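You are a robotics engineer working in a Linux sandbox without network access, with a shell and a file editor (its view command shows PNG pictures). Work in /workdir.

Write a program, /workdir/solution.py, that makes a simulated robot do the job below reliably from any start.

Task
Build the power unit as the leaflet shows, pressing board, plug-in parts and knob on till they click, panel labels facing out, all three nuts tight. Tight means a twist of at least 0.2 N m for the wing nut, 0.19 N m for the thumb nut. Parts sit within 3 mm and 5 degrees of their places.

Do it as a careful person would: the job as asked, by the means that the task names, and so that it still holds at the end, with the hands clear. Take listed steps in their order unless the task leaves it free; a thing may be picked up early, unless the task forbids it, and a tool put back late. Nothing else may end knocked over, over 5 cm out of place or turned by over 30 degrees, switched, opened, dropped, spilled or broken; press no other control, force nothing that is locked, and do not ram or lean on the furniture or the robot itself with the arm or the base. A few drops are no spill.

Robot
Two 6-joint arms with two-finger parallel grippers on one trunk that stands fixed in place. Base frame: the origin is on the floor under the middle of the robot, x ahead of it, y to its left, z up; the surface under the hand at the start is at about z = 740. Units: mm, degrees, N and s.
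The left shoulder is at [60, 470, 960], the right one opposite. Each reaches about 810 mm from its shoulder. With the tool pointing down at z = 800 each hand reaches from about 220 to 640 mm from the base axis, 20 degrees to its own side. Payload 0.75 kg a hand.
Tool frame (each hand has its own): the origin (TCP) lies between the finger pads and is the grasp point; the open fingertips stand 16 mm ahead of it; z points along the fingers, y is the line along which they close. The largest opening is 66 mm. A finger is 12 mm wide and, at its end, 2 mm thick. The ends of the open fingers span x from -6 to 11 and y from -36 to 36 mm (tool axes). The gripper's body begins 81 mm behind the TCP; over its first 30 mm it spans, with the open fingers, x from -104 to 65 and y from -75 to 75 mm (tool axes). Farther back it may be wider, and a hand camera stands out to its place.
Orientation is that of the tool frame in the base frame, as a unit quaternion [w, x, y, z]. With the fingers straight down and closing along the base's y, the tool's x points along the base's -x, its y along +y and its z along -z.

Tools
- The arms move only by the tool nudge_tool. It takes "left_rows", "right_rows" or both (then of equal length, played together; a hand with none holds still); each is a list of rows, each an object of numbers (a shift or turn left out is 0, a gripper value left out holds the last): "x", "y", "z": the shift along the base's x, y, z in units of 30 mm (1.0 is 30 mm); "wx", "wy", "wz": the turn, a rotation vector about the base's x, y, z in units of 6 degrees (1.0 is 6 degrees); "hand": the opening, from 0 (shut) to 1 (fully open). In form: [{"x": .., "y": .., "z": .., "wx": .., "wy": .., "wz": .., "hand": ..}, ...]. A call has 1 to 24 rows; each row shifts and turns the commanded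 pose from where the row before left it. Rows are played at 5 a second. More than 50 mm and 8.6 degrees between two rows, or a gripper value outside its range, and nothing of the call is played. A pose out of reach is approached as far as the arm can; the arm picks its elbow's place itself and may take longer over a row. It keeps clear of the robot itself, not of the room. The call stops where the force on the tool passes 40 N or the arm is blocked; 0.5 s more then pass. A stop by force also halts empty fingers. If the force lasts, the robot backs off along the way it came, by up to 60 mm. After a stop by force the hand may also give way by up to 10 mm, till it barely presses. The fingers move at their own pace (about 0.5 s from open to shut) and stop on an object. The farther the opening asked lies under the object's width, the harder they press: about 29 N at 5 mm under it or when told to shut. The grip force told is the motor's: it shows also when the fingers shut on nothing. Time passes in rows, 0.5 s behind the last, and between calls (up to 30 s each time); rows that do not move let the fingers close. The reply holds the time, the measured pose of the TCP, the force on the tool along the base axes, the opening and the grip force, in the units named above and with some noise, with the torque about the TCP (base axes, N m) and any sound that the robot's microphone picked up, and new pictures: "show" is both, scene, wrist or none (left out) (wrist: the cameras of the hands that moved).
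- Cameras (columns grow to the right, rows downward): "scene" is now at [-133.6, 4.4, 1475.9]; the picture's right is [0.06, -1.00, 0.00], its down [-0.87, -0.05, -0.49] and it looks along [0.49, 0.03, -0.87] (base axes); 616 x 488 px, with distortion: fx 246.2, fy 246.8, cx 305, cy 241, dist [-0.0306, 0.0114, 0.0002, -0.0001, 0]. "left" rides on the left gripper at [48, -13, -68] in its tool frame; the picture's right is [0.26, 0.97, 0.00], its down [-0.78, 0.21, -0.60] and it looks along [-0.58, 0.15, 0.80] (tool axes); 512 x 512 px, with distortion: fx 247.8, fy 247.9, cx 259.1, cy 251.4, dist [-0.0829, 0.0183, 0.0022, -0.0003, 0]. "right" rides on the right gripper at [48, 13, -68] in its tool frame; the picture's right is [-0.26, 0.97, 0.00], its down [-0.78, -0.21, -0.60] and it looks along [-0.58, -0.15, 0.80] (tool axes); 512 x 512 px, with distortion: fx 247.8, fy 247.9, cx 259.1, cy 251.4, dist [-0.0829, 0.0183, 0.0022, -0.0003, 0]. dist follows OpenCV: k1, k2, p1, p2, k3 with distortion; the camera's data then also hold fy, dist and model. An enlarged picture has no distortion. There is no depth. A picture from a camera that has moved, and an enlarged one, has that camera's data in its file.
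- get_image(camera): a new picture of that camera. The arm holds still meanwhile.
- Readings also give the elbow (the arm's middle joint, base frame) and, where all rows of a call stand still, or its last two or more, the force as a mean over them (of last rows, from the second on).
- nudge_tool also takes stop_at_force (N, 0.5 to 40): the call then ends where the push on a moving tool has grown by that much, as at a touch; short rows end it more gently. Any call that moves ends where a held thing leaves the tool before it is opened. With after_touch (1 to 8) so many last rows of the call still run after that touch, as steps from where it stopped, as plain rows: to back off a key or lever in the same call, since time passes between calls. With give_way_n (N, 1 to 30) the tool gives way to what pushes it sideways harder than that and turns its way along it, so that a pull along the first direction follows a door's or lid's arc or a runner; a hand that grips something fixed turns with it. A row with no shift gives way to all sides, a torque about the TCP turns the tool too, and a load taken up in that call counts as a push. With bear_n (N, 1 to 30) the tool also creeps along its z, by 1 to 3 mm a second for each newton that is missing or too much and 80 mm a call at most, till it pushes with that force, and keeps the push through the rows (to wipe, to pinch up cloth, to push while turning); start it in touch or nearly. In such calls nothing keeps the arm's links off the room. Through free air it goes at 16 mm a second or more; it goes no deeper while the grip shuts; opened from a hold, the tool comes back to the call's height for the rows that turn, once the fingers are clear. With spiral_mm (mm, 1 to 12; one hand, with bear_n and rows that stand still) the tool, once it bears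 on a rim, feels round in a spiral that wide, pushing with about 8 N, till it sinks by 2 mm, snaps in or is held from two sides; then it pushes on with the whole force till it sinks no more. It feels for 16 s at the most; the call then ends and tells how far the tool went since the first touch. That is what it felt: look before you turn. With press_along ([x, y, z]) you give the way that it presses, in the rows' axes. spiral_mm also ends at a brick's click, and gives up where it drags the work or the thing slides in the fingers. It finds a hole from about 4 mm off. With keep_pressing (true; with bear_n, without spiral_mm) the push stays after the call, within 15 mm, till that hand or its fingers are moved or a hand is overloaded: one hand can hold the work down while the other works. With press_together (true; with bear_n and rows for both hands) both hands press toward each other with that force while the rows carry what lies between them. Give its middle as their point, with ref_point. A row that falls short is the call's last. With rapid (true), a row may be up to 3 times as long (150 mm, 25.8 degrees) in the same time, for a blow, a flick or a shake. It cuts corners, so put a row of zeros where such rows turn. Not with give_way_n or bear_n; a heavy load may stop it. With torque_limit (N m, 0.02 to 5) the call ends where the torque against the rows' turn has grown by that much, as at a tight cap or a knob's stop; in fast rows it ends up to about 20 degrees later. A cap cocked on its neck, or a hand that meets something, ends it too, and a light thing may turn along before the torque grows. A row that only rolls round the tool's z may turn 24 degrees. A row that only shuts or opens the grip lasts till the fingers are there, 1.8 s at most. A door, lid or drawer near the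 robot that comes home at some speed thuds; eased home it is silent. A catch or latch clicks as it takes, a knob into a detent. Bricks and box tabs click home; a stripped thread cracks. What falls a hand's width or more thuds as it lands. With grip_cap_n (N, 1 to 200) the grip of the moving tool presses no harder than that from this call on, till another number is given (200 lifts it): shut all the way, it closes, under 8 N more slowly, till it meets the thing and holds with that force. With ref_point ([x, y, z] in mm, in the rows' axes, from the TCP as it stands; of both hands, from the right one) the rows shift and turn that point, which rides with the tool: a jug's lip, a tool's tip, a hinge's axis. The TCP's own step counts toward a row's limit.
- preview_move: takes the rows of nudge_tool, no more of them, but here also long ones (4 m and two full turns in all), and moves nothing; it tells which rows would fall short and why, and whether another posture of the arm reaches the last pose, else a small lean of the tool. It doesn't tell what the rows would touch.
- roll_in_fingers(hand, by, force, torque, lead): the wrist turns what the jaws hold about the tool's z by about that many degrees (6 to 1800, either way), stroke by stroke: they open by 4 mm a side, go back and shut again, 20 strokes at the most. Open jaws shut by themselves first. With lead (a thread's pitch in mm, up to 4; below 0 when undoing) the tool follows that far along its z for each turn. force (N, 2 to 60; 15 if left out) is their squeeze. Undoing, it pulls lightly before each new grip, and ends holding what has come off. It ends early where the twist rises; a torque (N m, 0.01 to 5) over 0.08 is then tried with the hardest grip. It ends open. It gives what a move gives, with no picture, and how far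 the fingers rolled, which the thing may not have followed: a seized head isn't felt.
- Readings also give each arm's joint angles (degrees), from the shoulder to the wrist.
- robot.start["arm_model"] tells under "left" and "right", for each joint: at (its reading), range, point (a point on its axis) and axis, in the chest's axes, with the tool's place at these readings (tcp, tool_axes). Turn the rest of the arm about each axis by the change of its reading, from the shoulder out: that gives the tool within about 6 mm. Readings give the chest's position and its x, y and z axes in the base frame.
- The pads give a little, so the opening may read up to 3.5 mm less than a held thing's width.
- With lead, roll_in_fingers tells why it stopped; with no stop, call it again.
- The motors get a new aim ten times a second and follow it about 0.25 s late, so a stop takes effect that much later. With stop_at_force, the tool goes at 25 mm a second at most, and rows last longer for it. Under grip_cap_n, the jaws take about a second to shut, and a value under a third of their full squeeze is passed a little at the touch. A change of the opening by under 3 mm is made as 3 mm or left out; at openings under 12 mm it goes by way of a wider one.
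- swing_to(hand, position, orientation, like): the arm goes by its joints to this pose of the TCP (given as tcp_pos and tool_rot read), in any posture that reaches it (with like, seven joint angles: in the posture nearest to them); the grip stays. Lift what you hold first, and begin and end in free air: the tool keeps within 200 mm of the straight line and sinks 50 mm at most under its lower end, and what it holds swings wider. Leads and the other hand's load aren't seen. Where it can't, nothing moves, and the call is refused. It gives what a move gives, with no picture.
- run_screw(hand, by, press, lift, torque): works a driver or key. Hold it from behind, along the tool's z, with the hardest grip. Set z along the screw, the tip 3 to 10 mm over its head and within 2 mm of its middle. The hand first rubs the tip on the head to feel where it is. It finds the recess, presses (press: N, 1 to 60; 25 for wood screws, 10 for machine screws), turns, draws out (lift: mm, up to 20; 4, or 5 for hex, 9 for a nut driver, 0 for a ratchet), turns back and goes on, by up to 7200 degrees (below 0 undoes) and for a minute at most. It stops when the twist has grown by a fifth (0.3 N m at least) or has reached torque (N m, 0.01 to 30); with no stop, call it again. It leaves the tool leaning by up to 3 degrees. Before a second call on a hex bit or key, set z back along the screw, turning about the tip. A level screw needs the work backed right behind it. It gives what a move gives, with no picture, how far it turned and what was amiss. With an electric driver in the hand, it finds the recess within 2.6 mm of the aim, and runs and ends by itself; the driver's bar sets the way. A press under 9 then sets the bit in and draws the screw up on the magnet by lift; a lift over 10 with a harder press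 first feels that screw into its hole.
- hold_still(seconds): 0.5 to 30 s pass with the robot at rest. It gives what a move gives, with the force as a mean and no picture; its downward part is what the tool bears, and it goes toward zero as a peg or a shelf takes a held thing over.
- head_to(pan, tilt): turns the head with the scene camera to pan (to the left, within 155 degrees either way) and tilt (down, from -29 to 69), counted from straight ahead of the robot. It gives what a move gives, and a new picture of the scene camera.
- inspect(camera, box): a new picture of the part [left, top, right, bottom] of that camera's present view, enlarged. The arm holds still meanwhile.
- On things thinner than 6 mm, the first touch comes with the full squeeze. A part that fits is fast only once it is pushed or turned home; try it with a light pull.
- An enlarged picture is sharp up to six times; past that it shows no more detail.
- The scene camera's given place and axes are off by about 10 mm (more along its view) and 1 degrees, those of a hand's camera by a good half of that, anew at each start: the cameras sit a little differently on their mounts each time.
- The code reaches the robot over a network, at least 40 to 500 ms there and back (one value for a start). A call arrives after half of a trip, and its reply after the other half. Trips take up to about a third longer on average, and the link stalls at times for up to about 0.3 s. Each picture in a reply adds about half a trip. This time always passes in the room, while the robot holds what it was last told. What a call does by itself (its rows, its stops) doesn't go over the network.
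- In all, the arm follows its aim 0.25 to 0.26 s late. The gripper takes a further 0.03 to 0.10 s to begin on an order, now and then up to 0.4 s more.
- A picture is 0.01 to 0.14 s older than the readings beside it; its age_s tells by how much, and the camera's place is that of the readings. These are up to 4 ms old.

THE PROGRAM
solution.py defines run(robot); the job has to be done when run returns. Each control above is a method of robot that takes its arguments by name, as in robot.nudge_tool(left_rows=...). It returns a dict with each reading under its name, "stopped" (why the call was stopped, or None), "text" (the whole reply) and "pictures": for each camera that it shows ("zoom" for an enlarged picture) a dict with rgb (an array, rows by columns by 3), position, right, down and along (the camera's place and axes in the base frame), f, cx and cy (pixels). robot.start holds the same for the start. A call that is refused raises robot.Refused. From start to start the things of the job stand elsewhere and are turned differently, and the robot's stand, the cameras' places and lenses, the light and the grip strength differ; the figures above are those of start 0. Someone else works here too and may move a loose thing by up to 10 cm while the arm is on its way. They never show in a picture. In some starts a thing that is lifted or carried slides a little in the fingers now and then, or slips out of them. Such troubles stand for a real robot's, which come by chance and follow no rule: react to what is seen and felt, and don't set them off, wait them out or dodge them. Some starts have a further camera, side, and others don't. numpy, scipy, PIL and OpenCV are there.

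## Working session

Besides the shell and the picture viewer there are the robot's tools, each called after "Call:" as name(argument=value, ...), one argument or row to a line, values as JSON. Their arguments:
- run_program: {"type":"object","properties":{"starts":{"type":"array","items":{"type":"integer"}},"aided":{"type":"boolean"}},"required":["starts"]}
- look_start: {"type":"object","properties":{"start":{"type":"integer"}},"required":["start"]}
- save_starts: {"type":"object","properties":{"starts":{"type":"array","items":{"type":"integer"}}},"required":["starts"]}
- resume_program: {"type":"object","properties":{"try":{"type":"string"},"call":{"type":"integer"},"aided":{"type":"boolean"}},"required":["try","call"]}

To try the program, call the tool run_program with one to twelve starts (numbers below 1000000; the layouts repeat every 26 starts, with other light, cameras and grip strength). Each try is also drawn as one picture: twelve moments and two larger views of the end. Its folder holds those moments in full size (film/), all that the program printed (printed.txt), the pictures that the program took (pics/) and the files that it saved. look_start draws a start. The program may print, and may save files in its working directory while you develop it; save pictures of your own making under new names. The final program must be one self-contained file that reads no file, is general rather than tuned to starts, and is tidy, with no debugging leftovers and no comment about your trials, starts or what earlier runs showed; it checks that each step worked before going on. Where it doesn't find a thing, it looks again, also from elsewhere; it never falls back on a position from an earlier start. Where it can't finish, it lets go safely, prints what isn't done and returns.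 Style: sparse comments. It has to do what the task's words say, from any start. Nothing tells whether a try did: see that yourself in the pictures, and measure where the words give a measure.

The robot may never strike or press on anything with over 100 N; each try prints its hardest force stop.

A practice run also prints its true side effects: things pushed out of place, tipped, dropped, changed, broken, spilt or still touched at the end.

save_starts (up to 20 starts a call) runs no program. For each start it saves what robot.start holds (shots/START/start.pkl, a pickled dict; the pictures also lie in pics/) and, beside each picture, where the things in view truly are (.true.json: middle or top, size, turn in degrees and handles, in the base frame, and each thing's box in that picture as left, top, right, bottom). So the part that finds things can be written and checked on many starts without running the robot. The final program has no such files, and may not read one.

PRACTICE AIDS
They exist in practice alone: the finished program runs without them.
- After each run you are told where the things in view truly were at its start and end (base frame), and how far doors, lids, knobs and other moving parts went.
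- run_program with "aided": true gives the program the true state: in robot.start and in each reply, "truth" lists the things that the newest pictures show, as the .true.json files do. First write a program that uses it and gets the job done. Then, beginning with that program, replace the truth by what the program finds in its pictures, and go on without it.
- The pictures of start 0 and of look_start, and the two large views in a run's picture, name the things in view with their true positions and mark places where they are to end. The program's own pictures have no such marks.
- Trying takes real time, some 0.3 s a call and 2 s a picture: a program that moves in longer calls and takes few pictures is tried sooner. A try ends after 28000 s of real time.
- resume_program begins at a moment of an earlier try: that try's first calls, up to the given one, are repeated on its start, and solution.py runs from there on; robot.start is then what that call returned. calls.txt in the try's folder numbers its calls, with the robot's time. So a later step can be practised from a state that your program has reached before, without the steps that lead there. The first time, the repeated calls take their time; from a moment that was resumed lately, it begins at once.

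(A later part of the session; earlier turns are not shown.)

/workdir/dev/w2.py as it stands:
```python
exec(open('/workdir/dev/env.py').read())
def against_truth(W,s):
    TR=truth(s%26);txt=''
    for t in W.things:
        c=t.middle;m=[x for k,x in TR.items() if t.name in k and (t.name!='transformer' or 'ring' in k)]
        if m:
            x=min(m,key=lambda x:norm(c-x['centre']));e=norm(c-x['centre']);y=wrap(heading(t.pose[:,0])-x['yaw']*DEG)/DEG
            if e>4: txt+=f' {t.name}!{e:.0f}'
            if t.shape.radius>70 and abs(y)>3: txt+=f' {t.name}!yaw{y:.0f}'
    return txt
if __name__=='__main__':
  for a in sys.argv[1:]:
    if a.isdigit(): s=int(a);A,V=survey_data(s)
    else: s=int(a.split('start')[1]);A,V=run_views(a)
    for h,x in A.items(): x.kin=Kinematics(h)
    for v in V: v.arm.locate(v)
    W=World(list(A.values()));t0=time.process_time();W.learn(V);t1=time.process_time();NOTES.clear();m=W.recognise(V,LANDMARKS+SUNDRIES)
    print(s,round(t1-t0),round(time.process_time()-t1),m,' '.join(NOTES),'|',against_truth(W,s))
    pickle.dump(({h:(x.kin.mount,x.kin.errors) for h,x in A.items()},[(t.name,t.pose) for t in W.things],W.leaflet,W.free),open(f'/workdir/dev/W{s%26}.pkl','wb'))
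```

```bash
cd /workdir && cat src/d_vision.py; cat dev/ls.sh dev/lg.sh dev/go.sh dev/full.sh
```

```text
# ---------------------------------------------------------------- fitting shapes to pictures

SHAPE_ERROR = 0.035


def contrast(brightness):
    return 0.6 * (brightness + 0.03) ** -0.4


def lens_of(picture):
    f, dist = picture["f"], picture.get("dist")
    return (np.array([[f, 0, picture["cx"] - 0.5], [0, f, picture["cy"] - 0.5], [0, 0, 1]]),
            np.zeros(5) if dist is None else np.array(dist, float))


class View:
    """An undistorted picture with the pose of its camera."""

    def __init__(self, picture):
        K, dist = lens_of(picture)
        self.rgb, self.f, self.c = np.ascontiguousarray(picture["rgb"], np.uint8), K[0, 0], K[:2, 2]
        if dist.any():
            self.rgb = cv2.undistort(self.rgb, K, dist)
        self.read = shift(picture["position"])
        axes = np.array([picture["right"], picture["down"], picture["along"]]).T
        self.read[:3, :3] = Rotation.from_matrix(axes).as_matrix()
        self.pose, self.hand, self.shape, self.codes = self.read, [], None, None
        self.size = np.array(self.rgb.shape[1::-1])
        self.blurred = {}

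    def copy(self, pose):
        view = copy.copy(self)
        view.pose, view.hand, view.blurred = pose, [], {}
        return view

    def features(self, sigma):
        if sigma not in self.blurred:
            self.blurred[sigma] = cv2.GaussianBlur(cv2.transform(np.float32(self.rgb), OPPONENT), (0, 0), sigma)
        return self.blurred[sigma]

    def project(self, points):
        p = apply(inv(self.pose), points)
        return p[..., :2] / np.maximum(p[..., 2:], 1.0) * self.f + self.c

    def rays(self, pixels):
        xy = (np.asarray(pixels, float) - self.c) / self.f
        return unit(np.concatenate([xy, np.ones_like(xy[..., :1])], -1)) @ self.pose[:3, :3].T

    def inside(self, pixels, margin=4):
        return ((pixels > margin) & (pixels < self.size - 1 - margin)).all(-1)

    def scale(self, point):
        """Pixels per mm at that point."""
        return self.f / max(apply(inv(self.pose), point)[2], 20.0)

    def sample(self, pixels, sigma):
        p = pixels.astype(np.float32)
        return cv2.remap(self.features(sigma), p[..., 0], p[..., 1], cv2.INTER_LINEAR,
                         borderMode=cv2.BORDER_REPLICATE)


class Outline:
    """Points on the edges of a posed shape that a view should show, with the step in colour at each."""

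    def __init__(self, view, shape, T, others=(), count=900):
        self.view, self.points = view, np.zeros((0, 3))
        eye = view.pose[:3, 3]
        front = (shape.planes[:, :3] @ apply(inv(T), eye) + shape.planes[:, 3] > 0)[shape.faces].sum(1)
        edge = np.flatnonzero((front == 1) | (front == 2) & ~shape.smooth)
        a, b = shape.a[edge], shape.b[edge]
        ends = np.r_[0, np.cumsum(norm(b - a, axis=1))]
        along = np.interp((np.arange(6000) + 0.5) * ends[-1] / 6000, ends, np.arange(len(ends)))
        e = along.astype(int)
        points, tangents = a[e] + (b - a)[e] * (along - e)[:, None], unit(b - a)[e]
        pixels = view.project(apply(T, points))
        run = view.project(apply(T, points + 0.1 * tangents)) - pixels
        length = np.cumsum(norm(run, axis=1) * ends[-1] / 600 * view.inside(pixels))
        i = np.flatnonzero(np.diff(length // max(length[-1] / count, 2.5), prepend=0) > 0)
        n, pixels, run = len(i), pixels[i], unit(run[i])
        across = np.c_[-run[:, 1], run[:, 0]]
        rays = view.rays(np.vstack([pixels - 1.2 * across, pixels + 1.2 * across, pixels]))
        depth, colour, normal, who = cast([(shape, T), *others], eye, rays)
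        reach = norm(apply(T, points[i]) - eye, axis=1)
        depth, colour, who = depth.reshape(3, n), colour.reshape(3, n), who.reshape(3, n)
        covered = (depth[2] < reach - 0.7) | ((who[:2] > 0) & (depth[:2] < reach - 3)).any(0)
        crease = ((normal[:n] * normal[n:2 * n]).sum(1) < 0.8) | (who[0] != who[1])
        rise = np.where(colour[:2] == COLOUR["finger"], 1, normal[:2 * n, 2].reshape(2, n))
        look = LOOKS[colour[:2]] * np.interp(rise, (-1, 0, 0.7, 1), (0.4, 0.55, 0.9, 1))[..., None]
        step = (look[1] - look[0]) * contrast(look[..., :1].mean(0))
        keep = ~covered & (crease | (colour[0] != colour[1]))
        signed = (norm(step, axis=1) > 0.13) & ((colour[:2] != COLOUR["metal"]).all(0) | (norm(step, axis=1) > 0.3))
        self.points, self.tangents = points[i][keep], tangents[i][keep]
        self.step, self.signed = unit(step[keep]).astype(np.float32), signed[keep]
        self.weight = np.where(self.signed, 1.0, np.where(colour[0] != colour[1], 0.6, 0.2)[keep])
        self.edge, self.along = edge[e[i]][keep], (along - e)[i][keep]

    def __len__(self):
        return len(self.points)

    def place(self, T):
        """Pixels, normals in the picture and the pixels' motion along them per motion of the pose."""
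        view, world = self.view, apply(T, self.points)
        pixels = view.project(world)
        run = unit(view.project(world + 0.1 * self.tangents @ T[:3, :3].T) - pixels)
        across = np.c_[-run[:, 1], run[:, 0]]
        z = np.maximum((world - view.pose[:3, 3]) @ view.pose[:3, 2], 1.0)[:, None]
        pull = np.c_[across * view.f, -(across * (pixels - view.c)).sum(1)] / z @ view.pose[:3, :3].T
        return pixels, across, np.c_[pull, np.cross(world - T[:3, 3], pull)]

    def response(self, pixels, across, reach, pitch):
        """How much like the expected edge the picture is, 0 to 1, at steps along each normal."""
        steps = np.arange(-reach - 1, reach + 2) * pitch
        line = self.view.sample(pixels[:, None] + steps[None, :, None] * across[:, None], max(0.9, 0.6 * pitch))
        change = (line[:, 2:] - line[:, :-2]) * contrast(line[..., :1].mean(1, keepdims=True))
        size = np.sqrt(np.einsum("ijk,ijk->ij", change, change))
        toward = np.maximum(np.einsum("ijk,ik->ij", change, self.step), 0)
        size = np.where(self.signed[:, None], toward * toward / (size + 1e-6), size)
        return size / (size + np.where(self.signed, 0.06, 0.04)[:, None].astype(np.float32))

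    def match(self, T, reach, pitch, spread):
        """Offset of the likeliest edge at each point, its strength, and the motion matrix."""
        pixels, across, J = self.place(T)
        r = self.response(pixels, across, reach + 1, pitch)
        left, mid, right = r[:, :-2], r[:, 1:-1], r[:, 2:]
        steps = np.arange(-reach, reach + 1) * pitch
        rank = np.where((mid >= left) & (mid > right), mid ** 2 * np.exp(-0.5 * (steps / spread) ** 2), 0)
        i, k = np.arange(len(r)), rank.argmax(1)
        left, mid, right = left[i, k], mid[i, k], right[i, k]
        fine = np.clip(0.5 * (left - right) / (left - 2 * mid + right - 1e-9), -0.5, 0.5)
        strength = np.clip((mid - 0.15) / 0.35, 0, 1) * (rank[i, k] > 0) * self.view.inside(pixels, 2)
        return steps[k] + fine * pitch, strength, J

    def slide(self, T, reach):
        """The shift in the picture, within reach pixels, at which the outline matches best."""
        pitch = 1 if reach < 10 else 2 if reach < 36 else 3 if reach < 66 else 5
        n = int(reach / pitch) + 1
        f = self.view.features(max(0.9, 0.6 * pitch))[::pitch, ::pitch]
        g = np.concatenate([cv2.Sobel(f, -1, 1, 0), cv2.Sobel(f, -1, 0, 1)], 2) / 4 * contrast(f[..., :1])
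        g /= np.sqrt(np.einsum("ijk,ijk->ij", g, g))[..., None] + 0.08
        g = np.pad(g, ((n, n + 1), (n, n + 1), (0, 0)))
        pixels, across, _ = self.place(T)
        across, total = across.astype(np.float32), np.zeros((2 * n + 1, 2 * n + 1), np.float32)
        chosen = np.flatnonzero(self.view.inside(pixels, 0))
        chosen = chosen[::len(chosen) // 250 + 1]
        for i, (u, v) in zip(chosen, np.rint(pixels[chosen] / pitch).astype(int)):
            patch = g[v:v + 2 * n + 1, u:u + 2 * n + 1]
            if self.signed[i]:
                total += np.maximum(patch @ np.outer(across[i], self.step[i]).ravel(), 0) ** 2
            else:
                total += self.weight[i] * (patch[..., 0] * across[i, 0] + patch[..., 3] * across[i, 1]) ** 2
        far = (np.arange(-n, n + 1) / n) ** 2
        total *= 1 - 0.08 * (far[:, None] + far[None])
        v, u = np.unravel_index(total.argmax(), total.shape)
        return (np.array([u, v]) - n) * pitch, total[v, u] / (self.weight[chosen].sum() + 1e-6)


class Fit:
    """A pose found in pictures, with the share of the outline that was seen and its information matrix."""

    def __init__(self, pose, score=0.0, info=None, count=0):
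        self.pose, self.score, self.count = pose, score, count
        self.info = np.zeros((6, 6)) if info is None else info


def spread(xy, z, tilt, yaw):
    """Information matrix of a pose known to these mm and degrees."""
    return np.diag(1 / np.array([xy, xy, z, tilt * DEG, tilt * DEG, yaw * DEG]) ** 2)


def blunt(info, limit):
    """The information that is left when an error with the information `limit` is added."""
    return info - info @ np.linalg.solve(info + limit, info)


def fit(views, shape, T, prior, others=(), search=0.0, catch=3.0, count=700, start=None):
    """Pose of the shape near T. The outline is slid up to `search` mm, then drawn to edges within `catch` mm."""
    views = views if isinstance(views, list) else [views]
    expected, T = T, T if start is None else start

    def outlines():
        found = [Outline(v, v.shape or shape, T, [*others, *v.hand], count) for v in views]
        return [o for o in found if len(o) >= 12]

    lines = outlines()
    if lines and search:
        view = lines[0].view
        middle = apply(T, lines[0].points.mean(0))
        slid = view.project(middle) + lines[0].slide(T, min(search * view.scale(middle), 150))[0]
        ray, eye = view.rays(slid), view.pose[:3, 3]
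        pull = prior[:3, :3] @ ray
        T = shift(eye + ray * (pull @ (middle - eye)) / (pull @ ray) - middle) @ T
        lines = outlines()
    if not lines:
        return Fit(expected)
    scale = lines[0].view.scale(apply(T, lines[0].points.mean(0)))
    wide, drawn_at = max(catch * scale, 3.0), T
    for width in [*np.geomspace(wide, 2.5, 3 + int(2 * np.log2(wide / 2.5))), 2.5, 2.5]:
        d = offset(drawn_at, T)
        if norm(d[:3]) + norm(d[3:]) * shape.radius > (4.0 if width > 2.5 else 1.0):
            lines, drawn_at = outlines(), T
            if not lines:
                return Fit(expected)
        pitch = 1 if width < 9 else 2 if width < 20 else 3
        matches = [o.match(T, int(width / pitch + 1), pitch, 0.7 * width) for o in lines]
        error, strength, J = (np.concatenate(x) for x in zip(*matches))
        weight = np.concatenate([o.weight for o in lines])
        trust = 1 / (max(weight.sum() / (120 * len(lines)), 1) * (0.25 * width) ** 2
                     + weight.sum() / len(lines) * (SHAPE_ERROR * scale) ** 2)
        d, back = np.zeros(6), prior @ offset(T, expected)
        for soft in (0.8, 0.45, 0.3):
            w = trust * weight * strength / (1 + ((error - J @ d) / (soft * width)) ** 2) ** 2
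            info = (J * w[:, None]).T @ J
            d = np.linalg.solve(info + prior, J.T @ (w * error) + back)
        T = moved(T, d)
    seen = strength / (1 + ((error - J @ d) / 1.5) ** 4)
    return Fit(T, float(weight @ seen / weight.sum()), info, len(weight))
#!/bin/bash
# ls.sh RUN [from call] : one line per step
/workdir/dev/lg.sh $1 '####|TROUBLE|TEXT|check|sunk|wigg|push|press|Error|ALL|nut \[|== |search|anchor' | awk -v f=${2:-0} '$1>=f||/Error/' | python3 -c "
import sys,re
for l in sys.stdin:
    w=l.replace('[',' ').replace(']',' ').split()
    k=w[1] if len(w)>1 else ''
    if k=='####': print('\n'+w[0],' '.join(w[3:])[:9],end=': ')
    elif k=='sunk': print('s'+w[4],end=' ')
    elif k=='wiggled': print('w'+w[4],end=' ')
    elif k in('push','press'): print(k[:2]+w[2]+':'+w[5],end=' ')
    elif k=='check': print('CHK('+' '.join(w[2:8])+')',end=' ')
    elif k=='nut': print('n'+w[4],end=' ')
    elif k=='==' and w[2]=='pick': print(w[-3][0].upper()+w[-1].split('.')[0],end=' ')
    elif k=='sight': pass
    elif k=='TEXT' and w[2:]==['heard:','snap']: print('*',end='')
    else: print('<'+' '.join(w).replace('!!! TROUBLE','!')[:130]+'>',end=' ')
print()"
#!/bin/bash
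# lg.sh RUNSUFFIX [grep pattern] : compact log
d=$(ls -d /workdir/runs/*$1 | tail -1)
sed -E 's/-0\.0\b/0/g; s/\b0\.([0-9])/.\1/g' $d/log.txt | cut -d' ' -f1,3- | grep -vE 'TEXT stops so far: [0-9]+, the hardest at [0-9]+ N$' | grep -E "${2:-.}" | cut -c1-250
#!/bin/bash
# go.sh [STATEFILE|-] 'python list of step numbers (i0 = the state's)' [code before]
cat > /workdir/solution.py <<EOT
exec(open('/workdir/dev/harness.py').read())
def run(robot):
  try:
    J=Job(Spy(robot));H=J.hands;W=J.world
    i0=(W.survey() or 0) if '$1'=='-' else restore(H,'/workdir/runs/$1.pkl')
    $3
    for i in ${2:-range(i0,20)}:
        J.sites=STEPS[i:];dump(H,i);J.build(STEPS[i])
    dump(H,i+1);J.retire();log('ALL DONE')
  except Exception: log(traceback.format_exc())
EOT
#!/bin/bash
# the real program with logging
cat > /workdir/solution.py <<EOT
exec(open('/workdir/dev/harness.py').read())
TRIES=10;real=run
def run(robot):
  try: real(Spy(robot));log('ALL OVER')
  except Exception: log(traceback.format_exc());print('CRASH')
EOT
```

```bash
cd /workdir && (timeout 550 python3 dev/w2.py 043_start46 2>&1 | tail -8)
```

```text
46 7 13 [] lid 96/24 board 72 chass 75 seat 94 rack 76/45 fuse  87/28 trans 69 relay 79 capac 80/77 capac 77/29 termi 83 knob 87 choke 70 thumb 85/84 thumb 84 disc 91/47 fan 88/47 heat  82/0 wing  72/48 | 
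```

```bash
cd /workdir && dev/lg.sh 043_start41 | tail -60 | cut -c1-150; cat dev/sheet.py
```

```text
1428 put .94 False [432.0 436.0 740.0]
1430 held .58 556 [0 .0 0 0 -.1 0] 23.80
1436 down [-1.4 -.1 -.2 0 -.3 -.1]
1447 search chassis [(.81, 492, 207, 788)]
1447 == pick thumb nut .00 left 25.50 .81
1449 sight thumb nut .70 .86 503 [-1.6 -.4 -.5 0 .1 -.1]
1453 at [.2 .7 -.6 -.1 .0 -.5]
1454 grip 23.90 32.90
1456 held .63 554 [-.2 .2 -.3 .0 -.1 .0] 23.90
1456 put .00 True [485.9 333.7 810.8]
1458 held .58 560 [0 0 .0 .0 .0 .0] 23.90
1459 unit .87 50 [.1 -.5 -.4 -.1 .3 0]
1459 !!! TROUBLE the unit is not where it was
1460 == aside thumb nut
1460 put .94 False [432.0 436.0 740.0]
1462 held .57 560 [0 .0 .0 .0 -.1 0] 23.90
1467 down [-1.6 -.6 -.3 -.2 .3 .8]
1478 search chassis [(.81, 492, 207, 787)]
1478 == pick thumb nut .00 left 25.50 .81
1480 sight thumb nut .69 .85 506 [-2.5 -1.0 -.6 0 .1 .9]
1484 at [-1.0 .2 -.2 .1 .2 -.2]
1485 grip 23.80 33.20
1487 held .62 552 [.1 .2 -.3 .1 -.2 0] 23.80
1487 put .01 True [485.8 333.8 810.2]
1489 held .57 559 [0 0 .0 .0 0 .0] 23.80
1490 unit .77 40 [.2 -.4 0 -.1 .2 -.1]
1490 !!! TROUBLE the unit is not where it was
1491 == aside thumb nut
1491 put .94 False [432.0 388.0 740.0]
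1493 held .82 558 [.1 0 -.1 0 .3 0] 23.80
1499 down [-1.1 1.0 -.7 -.1 .1 .1]
1510 search chassis [(.81, 492, 207, 787)]
1510 == pick thumb nut .01 left 25.50 .81
1512 sight thumb nut .77 .52 489 [-1.6 .6 -.4 .1 .1 .6]
1516 at [-.5 1.1 -1.4 -.3 .1 .1]
1517 grip 23.80 33.40
1519 held .87 555 [-.2 .1 -.2 .2 .4 0] 23.80
1519 put .01 True [485.9 333.4 810.5]
1521 held .58 563 [-.1 .0 .1 -.1 -.4 0] 23.80
1522 unit .92 44 [.2 .1 -.6 -.1 .2 -.1]
1522 !!! TROUBLE the unit is not where it was
1523 == aside thumb nut
1523 put .94 False [432.0 432.0 740.0]
1525 held .57 561 [0 .0 0 0 -.2 0] 23.80
1531 down [-1.3 -.6 -.5 -.1 -.2 .1]
1542 search chassis [(.81, 493, 207, 787)]
1542 == pick thumb nut .00 left 25.50 .81
1544 sight thumb nut .70 .86 501 [-1.4 -1.2 -.5 0 .1 .2]
1548 at [-.2 .3 -1.5 .1 .4 .0]
1549 grip 23.80 32.90
1551 held .62 555 [.1 .2 -.3 .2 -.3 0] 23.80
1551 put .01 True [486.0 333.6 810.4]
1553 held .59 561 [0 0 .0 .0 .2 .0] 23.80
1554 unit .79 38 [.3 -.5 -.6 -.1 .2 -.1]
1554 !!! TROUBLE the unit is not where it was
1555 == aside thumb nut
1555 put .94 False [432.0 436.0 740.0]
1557 held .57 561 [0 .0 0 0 -.2 .0] 23.80
1563 down [.5 -.5 -.9 .2 -.1 -.1]
1567 ALL OVER
import sys,glob,cv2,os;sys.path.insert(0,'/workdir/dev')
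from vis import *
d=sorted(glob.glob(f'/workdir/runs/*{sys.argv[1]}'))[-1];sz=int(sys.argv[2]);N=sorted(int(os.path.basename(f)[:-4]) for f in glob.glob(d+'/v/*.pkl'));ims=[]
for a in sys.argv[3:]:
    lo,hi=map(int,(a+'-'+a).split('-')[:2])
    for n in N:
        if lo<=n<=hi:
            if os.path.exists(f'{d}/v/{n}.jpg'): ims.append(cv2.imread(f'{d}/v/{n}.jpg')[...,::-1])
            else: im=bright(cv2.imdecode(pickle.load(open(f'{d}/v/{n}.pkl','rb'))['jpg'],1),.7);cv2.putText(im,str(n),(3,20),0,.7,(255,255,0),2);ims.append(im)
save('c1',grid(ims,min(len(ims),1600//sz),(sz,sz)));print(len(ims))
```

```bash
cd /workdir && for s in 35 38 39 40 41 43; do echo "=== $s"; dev/ls.sh 043_start$s; done
```

```text
=== 35

56 0 seat: L10 <65 anchor -.2 -.2 -.4 .2 .1 -.1> s-.8 CHK(.4 -.4 0 .1 .0 0) 
93 1 board: R39 s.9 pu8:.8 *pu14:-.2 CHK(.1 0 0 0 .0 .5) 
137 2 transfo: L9 s0 CHK(-1.3 -1.1 .5 -.1 .3 .1) 
166 3 disc: L9 s.1 CHK(.1 -.6 0 .0 .0 .0) 
200 4 wing nu: <200 == pull left -164.2 44.0 .0> R <250 anchor .0 1.0 1.5 -2.5 .2 3.5> L s5.2 CHK(.3 -.2 4.8 -.2 -.2 .1) n52.8 n52.0 n51.4 n50.7 n50.2 n49.8 n49.3 n48.8 n48.4 n47.9 n47.4 n46.8 
564 5 choke: R40 L s.8 pu8:.7 *pu14:-.6 CHK(.2 -.1 .0 .0 .0 0) 
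619 6 capacit: R41 L s1.2 pu8:1.3 *pu14:.2 CHK(.1 -.2 .1 .1 .0 0) 
671 7 capacit: R2 <682 ! a poor grip on the capacitor> R2 R41 L s1.5 pu8:1.3 *pu14:.4 CHK(0 .1 .0 0 0 0) 
758 8 heat si: R40 L10 s1.7 pu8:1.7 pu14:1.7 pu20:1.5 *pu26:.4 CHK(.1 -.2 .1 .0 .0 .3) 
812 9 relay: R7 R42 L s1.9 pu8:2.0 pu14:2.2 *pu20:.7 CHK(-.7 .7 .7 2.0 1.7 -.1) 
891 10 fuse: R <900 ! a poor grip on the fuse> R L10 s5.2 pu8:4.4 *pu14:-.2 CHK(-.2 .3 -.4 .2 .2 0) 
956 11 fuse: R L10 s4.9 pu8:4.3 *pu14:-.3 CHK(-.1 .1 0 .0 .0 -.1) 
1010 12 termin: R40 <1022 anchor 5.0 -.3 -4.5 .7 26.5 -.8> <1025 anchor -3.6 -.1 5.9 .2 -17.6 -.2> R40 <1043 anchor .8 -.5 .6 .9 .7 -2.2> R <1065 anchor .0 .3 .9 .2 -.3 -1.2> s1.4 pu8:1.6 *pu14:.3 CHK(.9 .2 .4 .8 -1.2 0) 
1085 13 fan: R L s-.3 CHK(-.1 -.3 0 .1 0 0) 
1138 14 front : L <1155 anchor .6 -.4 -1.5 .2 .5 -.1> s.0 CHK(.0 .2 .1 -.1 .2 .0) 
1188 15 rear p: L <1206 anchor -.4 -.2 -2.4 -.3 .2 -.2> s1.8 CHK(-.1 -.4 -.1 0 .0 -.1) 
1237 16 lid: L s.4 CHK(.8 -.3 .2 .0 -.1 -.4) 
1277 17 knob: R20 <1287 anchor .1 .4 .7 .1 2.0 -.3> <1290 ! the unit is not where it was> <1291 == aside knob> <1311 search chassis (.82, 411, 104, 787)> R20 <1321 anchor 1.0 .3 1.2 .2 .0 0> <1324 ! the unit is not where it was> <1325 == aside knob> <1345 search chassis (.83, 411, 104, 787)> R20 <1357 anchor .3 .2 -.3 0 1.8 0> s1.3 pu8:1.2 pu14:.9 *pu20:-1.8 CHK(.2 -.1 -1.3 -1.0 .6 -.2) 
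1381 18 thumb : L10 s12.5 w12.4 s12.3 w12.4 s12.5 w12.4 s12.1 w12.1 s5.8 CHK(1.7 1.7 5.7 -.1 .1 .3) n75.9 n74.9 n73.7 n72.6 n71.9 n71.3 n70.2 
1656 19 thumb : <1656 == pull left -86.6 -50.0 .0> R <1692 anchor .0 .1 -.1 0 -.2 .0> <1693 ! the unit is not where it was> <1694 == aside thumb nut> <1714 search chassis (.83, 368, 78, 786)> R <1727 ! the unit is not where it was> <1728 == aside thumb nut> <1730 anchor .3 .1 -.2 .3 1.6 0> <1750 search chassis (.83, 368, 79, 787)> R <1760 anchor .2 .3 .3 -.1 -.9 .0> <1763 ! the unit is not where it was> <1764 == aside thumb nut> <1783 search chassis (.82, 368, 78, 787)> R <1793 anchor .1 .3 .2 .3 1.2 .0> s5.1 CHK(.6 .7 5.5 -.6 .1 -.2) n75.1 n74.4 n73.3 n72.6 n71.7 n70.8 n69.8 n69.0 <2044 ALL OVER> 
=== 38

56 0 seat: L s.4 CHK(0 0 0 .0 .0 .0) 
97 1 board: R19 L10 s1.4 pu8:1.4 *pu14:.4 CHK(.0 .1 -.1 0 .0 0) 
162 2 transfo: L s14.1 w7.6 s2.4 CHK(1.2 .2 .6 -.2 .2 -.1) 
196 3 disc: L s19.3 w14.0 s14.0 w8.4 s6.4 w1.1 s.8 CHK(-.6 .0 -.1 .0 0 0) 
235 4 wing nu: L s5.5 CHK(.1 .3 5.2 .0 -.3 .2) n53.2 n52.9 n52.3 n52.0 n51.5 n51.0 n50.6 n51.8 n50.7 n50.3 n49.4 n48.5 n47.6 
549 5 choke: R9 L s1.4 pu8:1.2 pu14:1.3 pu20:.5 pu26:-2.7 <610 anchor -.8 0 -3.6 .2 -.5 1.0> CHK(.2 .2 1.0 .0 0 -1.2) pr12:1.3 *pr18:.2 CHK(.2 .1 .0 0 .0 0) 
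629 6 capacit: R2 L41 L s2.1 pu8:2.1 pu14:1.9 *pu20:.0 CHK(0 -.1 .6 -.1 -.2 .1) 
709 7 capacit: R41 L s1.5 pu8:1.4 pu14:1.5 *pu20:-2.4 CHK(.0 -.2 .1 .1 .0 .0) 
764 8 heat si: R10 <776 anchor 2.2 .3 4.1 -.5 3.4 .1> L <795 ! a poor grip on the heat sink> L1 <799 ! the heat sink is not where it was> <808 search heat sink (.78, 354, 90, 757)> L <830 TEXT stopped in row 4 (left hand): the held thing left the tool; the commanded pose is now the measured one> <830 ! the left arm fell short (stopped in row 4 (left hand): the held thing left the tool; the commanded pose is now the measured > <840 search heat sink (.77, 353, 86, 757), (.19, 203, 117, 765)> L s1.5 pu8:1.4 <883 anchor .1 .0 -.1 0 .1 0> *pu14:.2 CHK(.1 -.1 .2 .0 -.1 0) 
889 9 relay: R52 <901 anchor 1.3 0 -1.0 .3 1.7 .2> L <930 anchor .5 -.1 .1 .1 3.8 0> s1.5 pu8:1.5 <941 anchor .4 .0 -.3 0 .5 .1> pu14:1.5 <943 anchor 0 .0 0 0 0 0> *pu20:.4 CHK(-.2 0 .9 .1 -1.0 .3) 
949 10 fuse: L1 s5.7 pu8:5.3 <980 anchor .9 0 -.6 .0 5.3 -.1> pu14:3.4 *s-1.1 CHK(.5 -.1 .2 .4 1.0 .1) 
1011 11 fuse: L1 *s-.1 CHK(.4 0 -.3 .1 .5 .1) 
1047 12 termin: L9 <1061 anchor -.4 0 3.3 -.3 -1.5 -.2> R40 <1084 anchor -.2 0 .5 .1 -3.3 -.3> L s2.1 *pu8:1.1 CHK(-.1 -.5 .2 -.5 -.3 .5) 
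1127 13 fan: R L s-.5 CHK(.1 -.2 .0 .1 .0 .0) 
1187 14 front : L <1197 TEXT stopped in row 5 (left hand): the held thing left the tool; the commanded pose is now the measured one> <1197 ! the left arm fell short (stopped in row 5 (left hand): the held thing left the tool; the commanded pose is now the measured> <1205 search front panel (.74, 497, 498, 774), (.66, 497, 518, 774), (.65, 496, 481, 774), (.32, 535, 499, 774), (.31, 532, 521, 77> L1 <1222 anchor 2.2 -.1 -.3 .5 .2 .1> <1226 anchor 16.9 1.4 -8.9 -2.0 28.1 -2.3> s33.0 w33.0 <1249 anchor -7.2 .1 7.5 -1.1 -13.3 2.9> s-2.7 CHK(.1 0 .0 0 0 -.1) 
1283 15 rear p: L <1301 anchor 1.5 .5 -.9 -.3 1.0 -.5> <1305 anchor 12.7 2.4 -12.6 -2.9 20.1 -.1> s41.1 w41.1 <1323 anchor -8.4 -.4 11.8 .4 -13.9 .6> s31.2 w31.5 <1351 anchor -9.9 -.1 .5 .1 -14.0 0> s30.2 w30.1 <1374 anchor -10.4 .5 -3.4 .0 -13.6 .7> s54.2 w53.8 <1402 anchor -8.2 .0 -5.7 -.5 -5.5 .2> s32.7 w32.4 <1435 TEXT left hand out of reach, approached as far as the arm can: row 8 (row 8: the arm is stretched; short by 20.0 mm and 2.0 d> <1435 ! the left arm fell short (out of reach)> <1445 anchor 8.6 .3 16.9 .1 16.9 -.3> s31.5 w31.4 <1475 anchor 19.3 .1 .4 -.3 16.4 -.1> s62.8 w58.4 s58.3 w53.3 s52.9 w48.9 s1.1 CHK(.2 -.2 .1 .2 .0 .1) 
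1515 16 lid: L s1.1 CHK(.6 -.2 .3 -.1 0 .5) 
1556 17 knob: L s2.5 pu8:2.7 *pu14:1.5 CHK(.3 -.3 -.2 .4 .9 -.3) 
1591 18 thumb : <1591 == pull left -34.6 20.0 .0> R10 L s6.4 CHK(-.5 -.1 5.9 -.2 .2 .4) n75.9 n74.9 n74.0 n73.2 n72.4 n71.6 n70.6 
1866 19 thumb : R <1879 anchor .1 .0 3.2 .0 .3 0> L s6.3 CHK(-.4 -.5 6.3 .4 .7 1.0) n76.1 n75.0 n74.2 n73.4 n72.5 n71.7 n70.8 <2118 ALL OVER> 
=== 39

56 0 seat: L19 s-.1 CHK(.4 -.1 -.1 .0 0 .0) 
93 1 board: <96 == aside transformer> L <116 == aside disc> L R39 L20 <171 anchor -6.4 .6 18.4 .6 -.3 -.8> <172 TEXT stopped in row 1 (left hand): the held thing left the tool; the commanded pose is now the measured one> <172 ! the left arm fell short (stopped in row 1 (left hand): the held thing left the tool; the commanded pose is now the measured > <184 search board (.19, 383, 109, 747), (.19, 383, 102, 750), (.28, 386, 82, 743), (.65, 383, 66, 752), (.65, 383, 66, 752), (.65, > L19 s1.1 pu8:1.1 *pu14:-.1 CHK(-.1 -.1 -.2 0 .1 .7) 
222 2 transfo: L30 s.7 CHK(1.5 -.6 .4 -.5 .2 .1) 
249 3 disc: L20 s19.9 w18.6 s18.5 w14.0 s14.0 w9.4 s7.8 w3.5 s3.5 w1.6 s1.2 CHK(.2 -.1 -.1 .0 .0 0) 
291 4 wing nu: <291 == pull left -125.6 33.6 .0> R10 L s10.4 w6.7 s6.7 CHK(-.1 .0 5.9 .6 .0 .6) n53.7 n53.0 n52.1 n51.6 n51.1 n50.6 n50.2 n49.6 n49.1 n48.6 n47.9 n47.6 
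649 5 choke: R L s5.2 w4.9 s5.6 w4.9 s5.0 w1.0 s.9 pu8:1.1 pu14:.9 *pu20:-.7 CHK(.2 -.1 .0 .0 .0 0) 
745 6 capacit: R2 R41 L s1.4 pu8:1.3 <812 anchor .2 .1 -.2 -.2 .1 .5> *pu14:.2 CHK(.1 -.2 .1 .1 .0 0) 
818 7 capacit: R2 R41 L s2.0 pu8:1.9 *pu14:.5 CHK(0 .0 .7 .1 -.2 .0) 
894 8 heat si: <894 == pull left -135.2 -36.2 .0> R20 L10 s2.1 pu8:1.9 *pu14:.2 CHK(0 -.1 .7 0 .1 .1) 
979 9 relay: R1 R42 <1012 anchor -.3 -.1 -.5 .1 -2.8 .2> L s2.1 pu8:1.8 pu14:1.9 *pu20:.6 CHK(.3 .2 .7 1.4 -.9 .6) 
1054 10 fuse: R19 s7.4 w6.0 s6.0 w5.9 s5.5 pu8:4.1 <1105 anchor -7.1 -1.0 -2.1 -1.5 -55.3 -4.6> <1108 anchor .6 0 -1.8 .2 7.5 -.4> <1108 anchor .6 3.2 -2.0 -15.9 7.7 -3.4> <1109 ! the fuse has turned in the fingers> <1110 == aside fuse> R20 s5.7 pu8:5.4 pu14:4.9 pu20:4.2 pu26:2.9 CHK(0 -.6 4.3 -1.0 -.2 -.1) pr12:-2.3 pr18:-2.6 pr24:-2.5 <1176 TEXT stopped in row 5 (right hand): the force on the tool passed its limit at 40 N (the readings are from after the stop); th> CHK(-.2 -1.3 3.3 -1.0 -.4 -1.0) <1178 ! the fuse does not sit right> L1 L <1192 anchor 2.9 0 -3.5 0 8.6 -.3> <1193 TEXT stopped in row 3 (left hand): the force on the tool passed its limit at 40 N (the readings are from after the stop); the> <1193 ! the left arm fell short (stopped in row 3 (left hand): the force on the tool passed its limit at 40 N (the readings are fro> <1195 == aside fuse> L10 <1220 ! the unit is not where it was> <1221 == aside fuse> <1241 search chassis (.68, 433, 132, 782)> L10 s5.5 pu8:3.7 *pu14:-.3 CHK(.1 .4 -.1 0 .0 .0) 
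1270 11 fuse: R1 L s5.4 pu8:4.8 *pu14:-.1 CHK(-.1 .1 0 .0 0 0) 
1323 12 termin: R R40 L <1382 anchor .1 0 1.8 .2 .3 -.4> s1.5 pu8:1.6 *pu14:.6 CHK(.1 -.1 .0 .0 .0 .0) 
1399 13 fan: R10 L20 s.0 CHK(1.0 -.2 -.1 .3 -.7 .1) 
1459 14 front : L <1476 anchor .9 -.2 -.8 .2 -.1 -.3> s-1.0 CHK(.2 .1 .1 .0 0 0) 
1509 15 rear p: L9 <1527 anchor 1.0 -.4 -.3 -.1 .8 .3> s62.3 w62.2 <1553 anchor -2.9 1.6 9.5 -.8 -.6 -.8> s56.3 w52.8 s23.9 w20.5 s20.6 w20.4 <1592 anchor 13.9 -1.0 -5.2 .2 15.2 .4> s61.3 w61.2 <1619 anchor .1 -.3 7.9 .4 -1.3 -.1> s36.7 w35.4 s35.7 w34.8 <1653 TEXT left hand out of reach, approached as far as the arm can: row 14 (row 14: the arm is stretched; short by 10.0 mm and .0 > <1653 ! the left arm fell short (out of reach)> <1663 TEXT stopped in row 5 (left hand): the held thing left the tool; the commanded pose is now the measured one> <1663 ! the left arm fell short (stopped in row 5 (left hand): the held thing left the tool; the commanded pose is now the measured> <1675 search rear panel (.39, 590, 450, 774), (.29, 597, 462, 774), (.38, 589, 420, 774), (.11, 633, 453, 774), (.09, 633, 467, 774> <1684 search rear panel (.22, 601, 450, 774), (.23, 596, 460, 774), (.34, 590, 424, 774), (.09, 632, 452, 774), (.07, 633, 469, 774> <1739 search rear panel (.21, 595, 441, 773), (.26, 586, 461, 773), (.32, 593, 422, 773), (.06, 640, 453, 774), (.06, 639, 468, 774> <1739 ! the rear panel is not to be found> <1747 search rear panel (.27, 595, 441, 774), (.28, 596, 462, 774), (.28, 594, 424, 774), (.09, 634, 445, 774), (.09, 634, 474, 774> <1756 search rear panel (.2, 596, 442, 774), (.23, 596, 459, 774), (.25, 591, 424, 773), (.11, 629, 445, 774), (.08, 635, 469, 775)> <1811 search rear panel (.21, 595, 439, 773), (.29, 591, 456, 772), (.23, 594, 424, 774), (.06, 640, 453,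 774), (.06, 639, 464, 774> <1811 ! the rear panel is not to be found> <1819 search rear panel (.27, 596, 443, 774), (.29, 597, 461, 774), (.29, 594, 425, 774), (.11, 631, 446, 774), (.1, 635, 469, 774)> <1828 search rear panel (.2, 596, 443, 774), (.23, 597, 461, 774), (.25, 590, 424, 774), (.11, 631, 445, 774), (.09, 635, 469, 775)> <1883 search rear panel (.21, 596, 441, 773), (.26, 587, 460, 773), (.23, 594, 425, 774), (.05, 644, 454, 774), (.06, 637, 467, 774> <1883 ! the rear panel is not to be found> <1891 search rear panel (.28, 596, 442, 774), (.31, 597, 461, 774), (.29, 593, 424, 774), (.12, 631, 445, 774), (.11, 637, 465, 775> <1900 search rear panel (.2, 596, 443, 774), (.23, 597, 460, 774), (.27, 591, 424, 773), (.11, 632, 445, 774), (.09, 637, 466, 774)> <1955 search rear panel (.31, 590, 439, 772), (.26, 587, 461, 772), (.23, 594, 424, 774), (.06, 644, 452, 774), (.07, 637, 468, 774> <1955 ! the rear panel is not to be found> <1963 search rear panel (.27, 596, 442, 774), (.28, 597, 462, 774), (.28, 595, 424, 774), (.12, 631, 445, 774), (.09, 635, 468, 774> <1972 search rear panel (.2, 596, 444, 774), (.22, 598, 464, 774), (.26, 590, 424, 774), (.11, 631, 453, 774), (.09, 637, 468, 775)> <2027 search rear panel (.2, 595, 440, 773), (.28, 587, 456, 772), (.23, 594, 424, 774), (.05, 641, 453, 774), (.08, 636, 466, 774)> <2027 ! the rear panel is not to be found> <2035 search rear panel (.28, 596, 442, 774), (.29, 597, 462, 774), (.28, 594, 424, 774), (.12, 630, 445, 774), (.1, 635, 469, 774)> <2044 search rear panel (.19, 596, 442, 774), (.22, 597, 460, 774), (.24, 591, 424, 774), (.11, 630, 445, 774), (.09, 634, 468, 774> <2099 search rear panel (.2, 595, 439, 773), (.27, 586, 460, 773), (.23, 594, 424, 774), (.06, 645, 447, 774), (.06, 638, 467, 774)> <2099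 ! the rear panel is not to be found> <2107 search rear panel (.26, 597, 443, 774), (.28, 597, 462, 774), (.27, 594, 424, 774), (.12, 630, 445, 774), (.1, 635, 469, 774)> <2116 search rear panel (.19, 596, 444, 774), (.23, 597, 461, 774), (.25, 590, 424, 774), (.11, 630, 445, 774), (.09, 634, 469, 774> <2171 search rear panel (.2, 595, 441, 774), (.27, 586, 459, 773), (.24, 595, 424, 774), (.09, 637, 445, 774), (.11, 635, 467, 775)> <2171 ! the rear panel is not to be found> <2179 search rear panel (.28, 596, 442, 774), (.29, 597, 461, 774), (.29, 593, 425, 774), (.12, 630, 445, 774), (.09, 635, 468, 775> <2188 search rear panel (.2, 596, 443, 774), (.21, 596, 462, 774), (.25, 590, 424, 774), (.13, 635, 445, 774), (.09, 635, 469, 775)> <2243 search rear panel (.32, 591, 438, 772), (.26, 586, 461, 773), (.23, 593, 424, 774), (.06, 640, 453, 774), (.1, 635, 460, 774)> <2243 ! the rear panel is not to be found> <2243 ALL OVER> 
=== 40

56 0 seat: L10 s.2 CHK(-.2 -.7 0 .0 .0 .0) 
92 1 board: L29 s.5 pu8:.4 pu14:.6 *pu20:-.4 CHK(.1 0 -.1 0 .0 .3) 
127 2 transfo: L9 s12.5 w12.5 s.2 CHK(.2 -1.1 .6 -.4 -.7 .0) 
174 3 disc: L s-.5 CHK(.2 -.2 -.1 .0 .0 .0) 
204 4 wing nu: R L s5.1 CHK(.4 -.1 5.0 .0 -.1 -.2) n52.9 n52.3 n51.7 n51.2 n50.5 n49.9 n49.5 n48.8 n48.4 n47.9 n47.3 n46.8 
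534 5 choke: L s1.5 pu8:1.7 pu14:1.1 *pu20:.1 CHK(.1 .2 .0 0 .0 .0) 
571 6 capacit: R41 L s1.7 pu8:1.7 pu14:1.6 *pu20:.1 CHK(-.1 0 .8 .1 -.1 .1) 
624 7 capacit: R2 R41 L s1.4 pu8:1.2 *pu14:0 CHK(.0 0 .8 .0 -.2 .2) 
695 8 heat si: L s4.9 w1.8 s1.7 pu8:1.7 pu14:1.6 *pu20:.5 CHK(0 -.1 .7 .0 .1 -.4) 
726 9 relay: R2 <731 ! the relay is not where it was> <739 search relay (.8, 510, -236, 749)> R40 L <784 anchor .3 .1 1.1 .8 3.8 -.1> s.6 pu8:.3 <800 anchor -.4 .1 -1.2 .1 -4.1 .1> *pu14:.4 CHK(.4 -.1 .4 .9 -.5 .1) 
806 10 fuse: L s4.8 pu8:4.1 *pu14:-.3 CHK(0 .2 -.1 0 .0 0) 
843 11 fuse: L s5.2 pu8:4.1 *pu14:-.1 CHK(-.1 .3 -.1 0 0 0) 
880 12 termin: L40 <891 anchor .7 3.1 .5 -9.6 4.6 7.0> <893 anchor -.6 -.1 .6 .4 -3.2 -.1> L s5.1 w3.7 s1.6 pu8:1.5 *pu14:.5 CHK(.5 .3 .6 .3 -.8 .5) 
936 13 fan: R L <975 anchor 3.6 0 .0 0 3.6 -.7> s14.0 w14.0 <995 anchor -12.9 -.2 -5.5 .1 -15.2 .3> s23.5 w23.1 <1009 anchor .2 3.1 -1.1 -3.8 0 -1.7> s14.6 w14.0 <1029 anchor 12.7 .0 6.7 .1 15.2 -.1> s14.4 w13.5 s14.6 w14.0 s13.2 w12.8 <1075 anchor 6.9 -.7 -.7 .6 8.2 -1.5> <1075 anchor 23.7 -3.3 -23.1 .0 53.9 1.1> <1077 TEXT stopped in row 8 (left hand): the force on the tool passed its limit at 40 N (the readings are from after the stop); the> <1077 ! the left arm fell short (stopped in row 8 (left hand): the force on the tool passed its limit at 40 N (the readings are fro> <1079 == aside fan> <1081 anchor -20.4 5.0 20.6 -2.7 -50.1 -.4> L s0 CHK(.2 .3 -.1 .6 -.3 .8) 
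1130 14 front : L1 <1147 anchor .1 0 .9 .2 -.1 -.1> s-1.2 CHK(.3 -.1 .1 .0 .1 0) 
1171 15 rear p: L1 <1189 anchor -.7 .1 -.1 -.1 0 -.2> s-.1 CHK(.4 -.7 0 .0 .1 -.1) 
1222 16 lid: L s.4 CHK(.5 .1 .1 .0 -.1 .3) 
1262 17 knob: R20 L s12.3 w8.4 s1.2 pu8:.9 *pu14:0 CHK(.2 .2 .1 .5 1.0 -.6) 
1316 18 thumb : L s11.9 w11.7 <1339 ! the unit is not where it was> <1340 == aside thumb nut> <1359 search chassis (.84, 465, 298, 787)> L <1371 ! the unit is not where it was> <1372 == aside thumb nut> <1391 search chassis (.83, 465, 298, 787)> L <1403 ! the unit is not where it was> <1404 == aside thumb nut> <1423 search chassis (.83, 465, 298, 787)> L s6.1 CHK(0 -1.0 6.1 -.1 .2 .6) n76.0 n75.3 n74.4 n73.3 n72.4 n71.4 n70.3 n69.6 
1673 19 thumb : L10 s12.1 w8.9 s5.6 CHK(2.8 -.2 5.7 .2 .5 -.2) n75.5 n74.6 n73.8 n72.8 n72.0 n71.1 n70.2 <1910 ALL OVER> 
=== 41

56 0 seat: L s-.3 CHK(.7 -.4 .0 .0 .0 0) 
89 1 board: R29 <95 ! the board is not where it was> <107 search board (.71, 574, -39, 753)> R29 L30 s1.3 pu8:1.3 *pu14:.0 CHK(.2 0 -.1 0 .0 .2) 
170 2 transfo: L s.2 CHK(-.2 .3 .0 -.1 0 .0) 
198 3 disc: L s-.6 CHK(.6 -.1 -.1 .0 .0 .0) 
228 4 wing nu: L s6.0 CHK(.4 .1 5.0 0 .0 .2) n53.0 n52.5 n51.9 n51.2 n50.5 n50.1 n49.4 n48.9 n48.4 n47.9 n47.3 n47.1 
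529 5 choke: R10 L s1.3 pu8:1.3 *pu14:-.2 CHK(.1 .1 .0 0 .0 0) 
592 6 capacit: R42 L s4.7 w1.4 s1.3 pu8:1.0 *pu14:0 CHK(.0 .1 .0 0 .0 0) 
653 7 capacit: R42 L s2.1 pu8:1.7 pu14:1.7 *pu20:-1.9 CHK(-.3 .1 0 0 -.1 0) 
716 8 heat si: R L10 <751 anchor .0 0 -.1 .2 -.1 .1> s4.7 w1.1 s1.3 pu8:1.4 <771 anchor .3 .1 -.3 -.4 .4 0> pu14:1.6 *pu20:.3 CHK(-.5 -.2 .3 -.7 .8 .2) 
779 9 relay: R1 R42 L s1.9 pu8:1.9 pu14:1.7 *pu20:.6 CHK(-.1 .3 .7 1.7 -.2 .5) 
861 10 fuse: L s5.3 pu8:5.0 *pu14:-.1 CHK(0 .2 .1 -.7 -.2 .2) 
895 11 fuse: L s5.1 pu8:3.8 *pu14:-.3 CHK(.0 .4 -.4 .8 .2 .1) 
925 12 termin: L L40 L s6.5 w5.4 s5.5 w3.1 s2.1 pu8:2.1 pu14:2.0 *pu20:1.1 CHK(-.5 1.6 2.3 2.2 .7 .4) 
1018 13 fan: R10 L s-.1 CHK(1.0 -.1 -.2 .4 -.4 -.1) 
1071 14 front : L <1088 anchor -.5 -.1 -1.4 .1 -.8 -.2> s-.5 CHK(.4 .2 .1 .0 .1 -.2) 
1120 15 rear p: L9 <1139 anchor 1.1 -.1 -2.2 -.2 -.2 -.3> s1.6 CHK(.6 -.6 .1 .1 .1 -.2) 
1174 16 lid: L s.8 CHK(-.9 -.2 .3 .1 0 0) 
1206 17 knob: R <1218 anchor -.3 .1 -.1 .5 -4.1 .0> L s2.6 *pu8:1.7 CHK(.2 .0 .0 0 .0 .0) 
1258 18 thumb : L <1270 ! the unit is not where it was> <1271 == aside thumb nut> <1290 search chassis (.81, 492, 207, 788)> L <1302 ! the unit is not where it was> <1303 == aside thumb nut> <1321 search chassis (.8, 492, 207, 787)> L <1333 ! the unit is not where it was> <1334 == aside thumb nut> <1352 search chassis (.81, 492, 207, 788)> L <1364 ! the unit is not where it was> <1365 == aside thumb nut> <1383 search chassis (.82, 492, 207, 788)> L <1395 ! the unit is not where it was> <1396 == aside thumb nut> <1415 search chassis (.8, 492, 207, 787)> L <1427 ! the unit is not where it was> <1428 == aside thumb nut> <1447 search chassis (.81, 492, 207, 788)> L <1459 ! the unit is not where it was> <1460 == aside thumb nut> <1478 search chassis (.81, 492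, 207, 787)> L <1490 ! the unit is not where it was> <1491 == aside thumb nut> <1510 search chassis (.81, 492, 207, 787)> L <1522 ! the unit is not where it was> <1523 == aside thumb nut> <1542 search chassis (.81, 493, 207, 787)> L <1554 ! the unit is not where it was> <1555 == aside thumb nut> <1567 ALL OVER> 
=== 43

56 0 seat: L s.2 CHK(-.5 .3 -.1 .0 .0 .0) 
97 1 board: <99 == pull right -144.9 38.8 .0> <135 == pull left 21.2 -21.2 .0> R29 s.8 pu8:.7 *pu14:-.6 CHK(-.1 .1 -.1 -.1 .1 .1) 
194 2 transfo: R L s.3 CHK(-.9 -.4 .4 -.2 0 .0) 
252 3 disc: L s.1 CHK(-.1 .2 0 0 0 .0) 
283 4 wing nu: R L L s5.3 CHK(.2 -.1 5.2 -.1 -.1 .6) n53.2 n52.4 n52.0 n51.3 n51.0 n50.5 n50.0 n49.6 n49.0 n48.3 n47.9 n47.2 
615 5 choke: R L s.9 pu8:.9 *pu14:-.2 CHK(.2 -.2 .0 .0 .0 .0) 
668 6 capacit: L49 <678 ! a poor grip on the capacitor> L49 <688 anchor -5.8 -.3 6.3 0 1.8 -.6> <690 anchor 3.0 .7 -5.3 -10.6 -3.6 -5.1> L41 L s5.3 w1.4 s1.4 pu8:1.3 pu14:1.3 *pu20:.3 CHK(.1 .0 .7 .0 -.2 .2) 
751 7 capacit: R41 L s1.3 pu8:1.3 pu14:1.4 <808 anchor 0 .0 .0 0 0 -.1> *pu20:.5 CHK(.0 .0 .6 0 -.2 .5) 
814 8 heat si: R L s1.6 pu8:1.6 pu14:1.8 *pu20:.5 CHK(0 .5 1.0 .5 .1 .0) 
865 9 relay: R42 L s2.0 pu8:2.0 <915 anchor .7 -.1 .2 .2 2.3 .1> pu14:1.8 *pu20:.6 CHK(.3 .2 1.2 -.8 .3 .4) 
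923 10 fuse: R20 s7.2 w4.2 s4.2 pu8:3.6 pu14:2.3 <959 anchor -6.6 .2 -1.3 -.5 5.8 -.8> <961 TEXT stopped in row 5 (right hand): the force on the tool passed its limit at 40 N (the readings are from after the stop); the> <961 ! the right arm fell short (stopped in row 5 (right hand): the force on the tool passed its limit at 40 N (the readings are fr> <963 == aside fuse> <964 TEXT stopped in row 2 (right hand): the force on the tool passed its limit at 40 N (the readings are from after the stop); the> <964 ! the right arm fell short (stopped in row 2 (right hand): the force on the tool passed its limit at 40 N (the readings are fr> <966 == aside fuse> <968 anchor 6.1 -.1 1.8 -.1 -9.4 -.1> R20 L <1011 ! the unit is not where it was> <1012 == aside fuse> <1030 search chassis (.7, 417, 128, 782)> L s4.9 pu8:4.4 *pu14:.0 CHK(.2 .2 0 0 .0 .0) 
1059 11 fuse: R1 L s4.2 pu8:3.9 *pu14:-.9 CHK(.3 .2 -.4 .2 -.2 0) 
1119 12 termin: R40 <1131 anchor 1.1 .1 -.3 -.1 5.1 .1> R L s5.0 w1.9 s1.6 pu8:1.2 *pu14:.4 CHK(0 -.1 .0 .0 0 -.1) 
1209 13 fan: R L s.1 CHK(.9 -.3 .2 .2 -.8 .5) 
1266 14 front : L <1283 anchor -1.2 -.1 -.5 .3 -.6 -.2> s-1.3 CHK(.1 .0 .0 .0 0 -.2) 
1316 15 rear p: L9 <1334 anchor .8 -.4 -.7 -.1 1.0 .1> s58.9 w55.6 s54.5 w61.7 <1363 anchor -1.7 .1 -.4 -.3 -2.5 .2> s52.2 w51.5 <1389 anchor -1.2 .0 0 -.3 -1.5 .1> s58.8 w54.1 s50.4 w51.2 <1414 anchor -1.1 .3 -.1 -.2 -1.4 -.2> s64.5 w59.8 s59.8 w62.2 <1438 anchor .3 0 -.3 -.2 .5 .1> s1.5 CHK(-.8 -.8 -.3 0 -.1 -.1) 
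1469 16 lid: L s.4 CHK(0 -.1 .4 .0 -.2 .4) 
1509 17 knob: R20 s1.8 pu8:1.8 <1535 anchor .4 .1 -.5 .0 2.1 .0> pu14:2.3 *pu20:.8 CHK(-.1 -.1 0 .0 0 .0) 
1543 18 thumb : R L s5.8 CHK(-1.6 -.3 5.7 .1 .2 .6) n75.6 n74.6 n73.6 n72.7 n71.7 n70.9 n70.1 
1798 19 thumb : R10 s12.3 w12.2 s12.4 w12.1 s12.2 w12.1 s12.7 w7.6 s7.6 CHK(1.0 -2.2 5.9 -.6 .6 -.8) n75.5 n74.3 n73.3 n72.3 n71.3 n70.3 n69.8 <2095 ALL OVER> 
```

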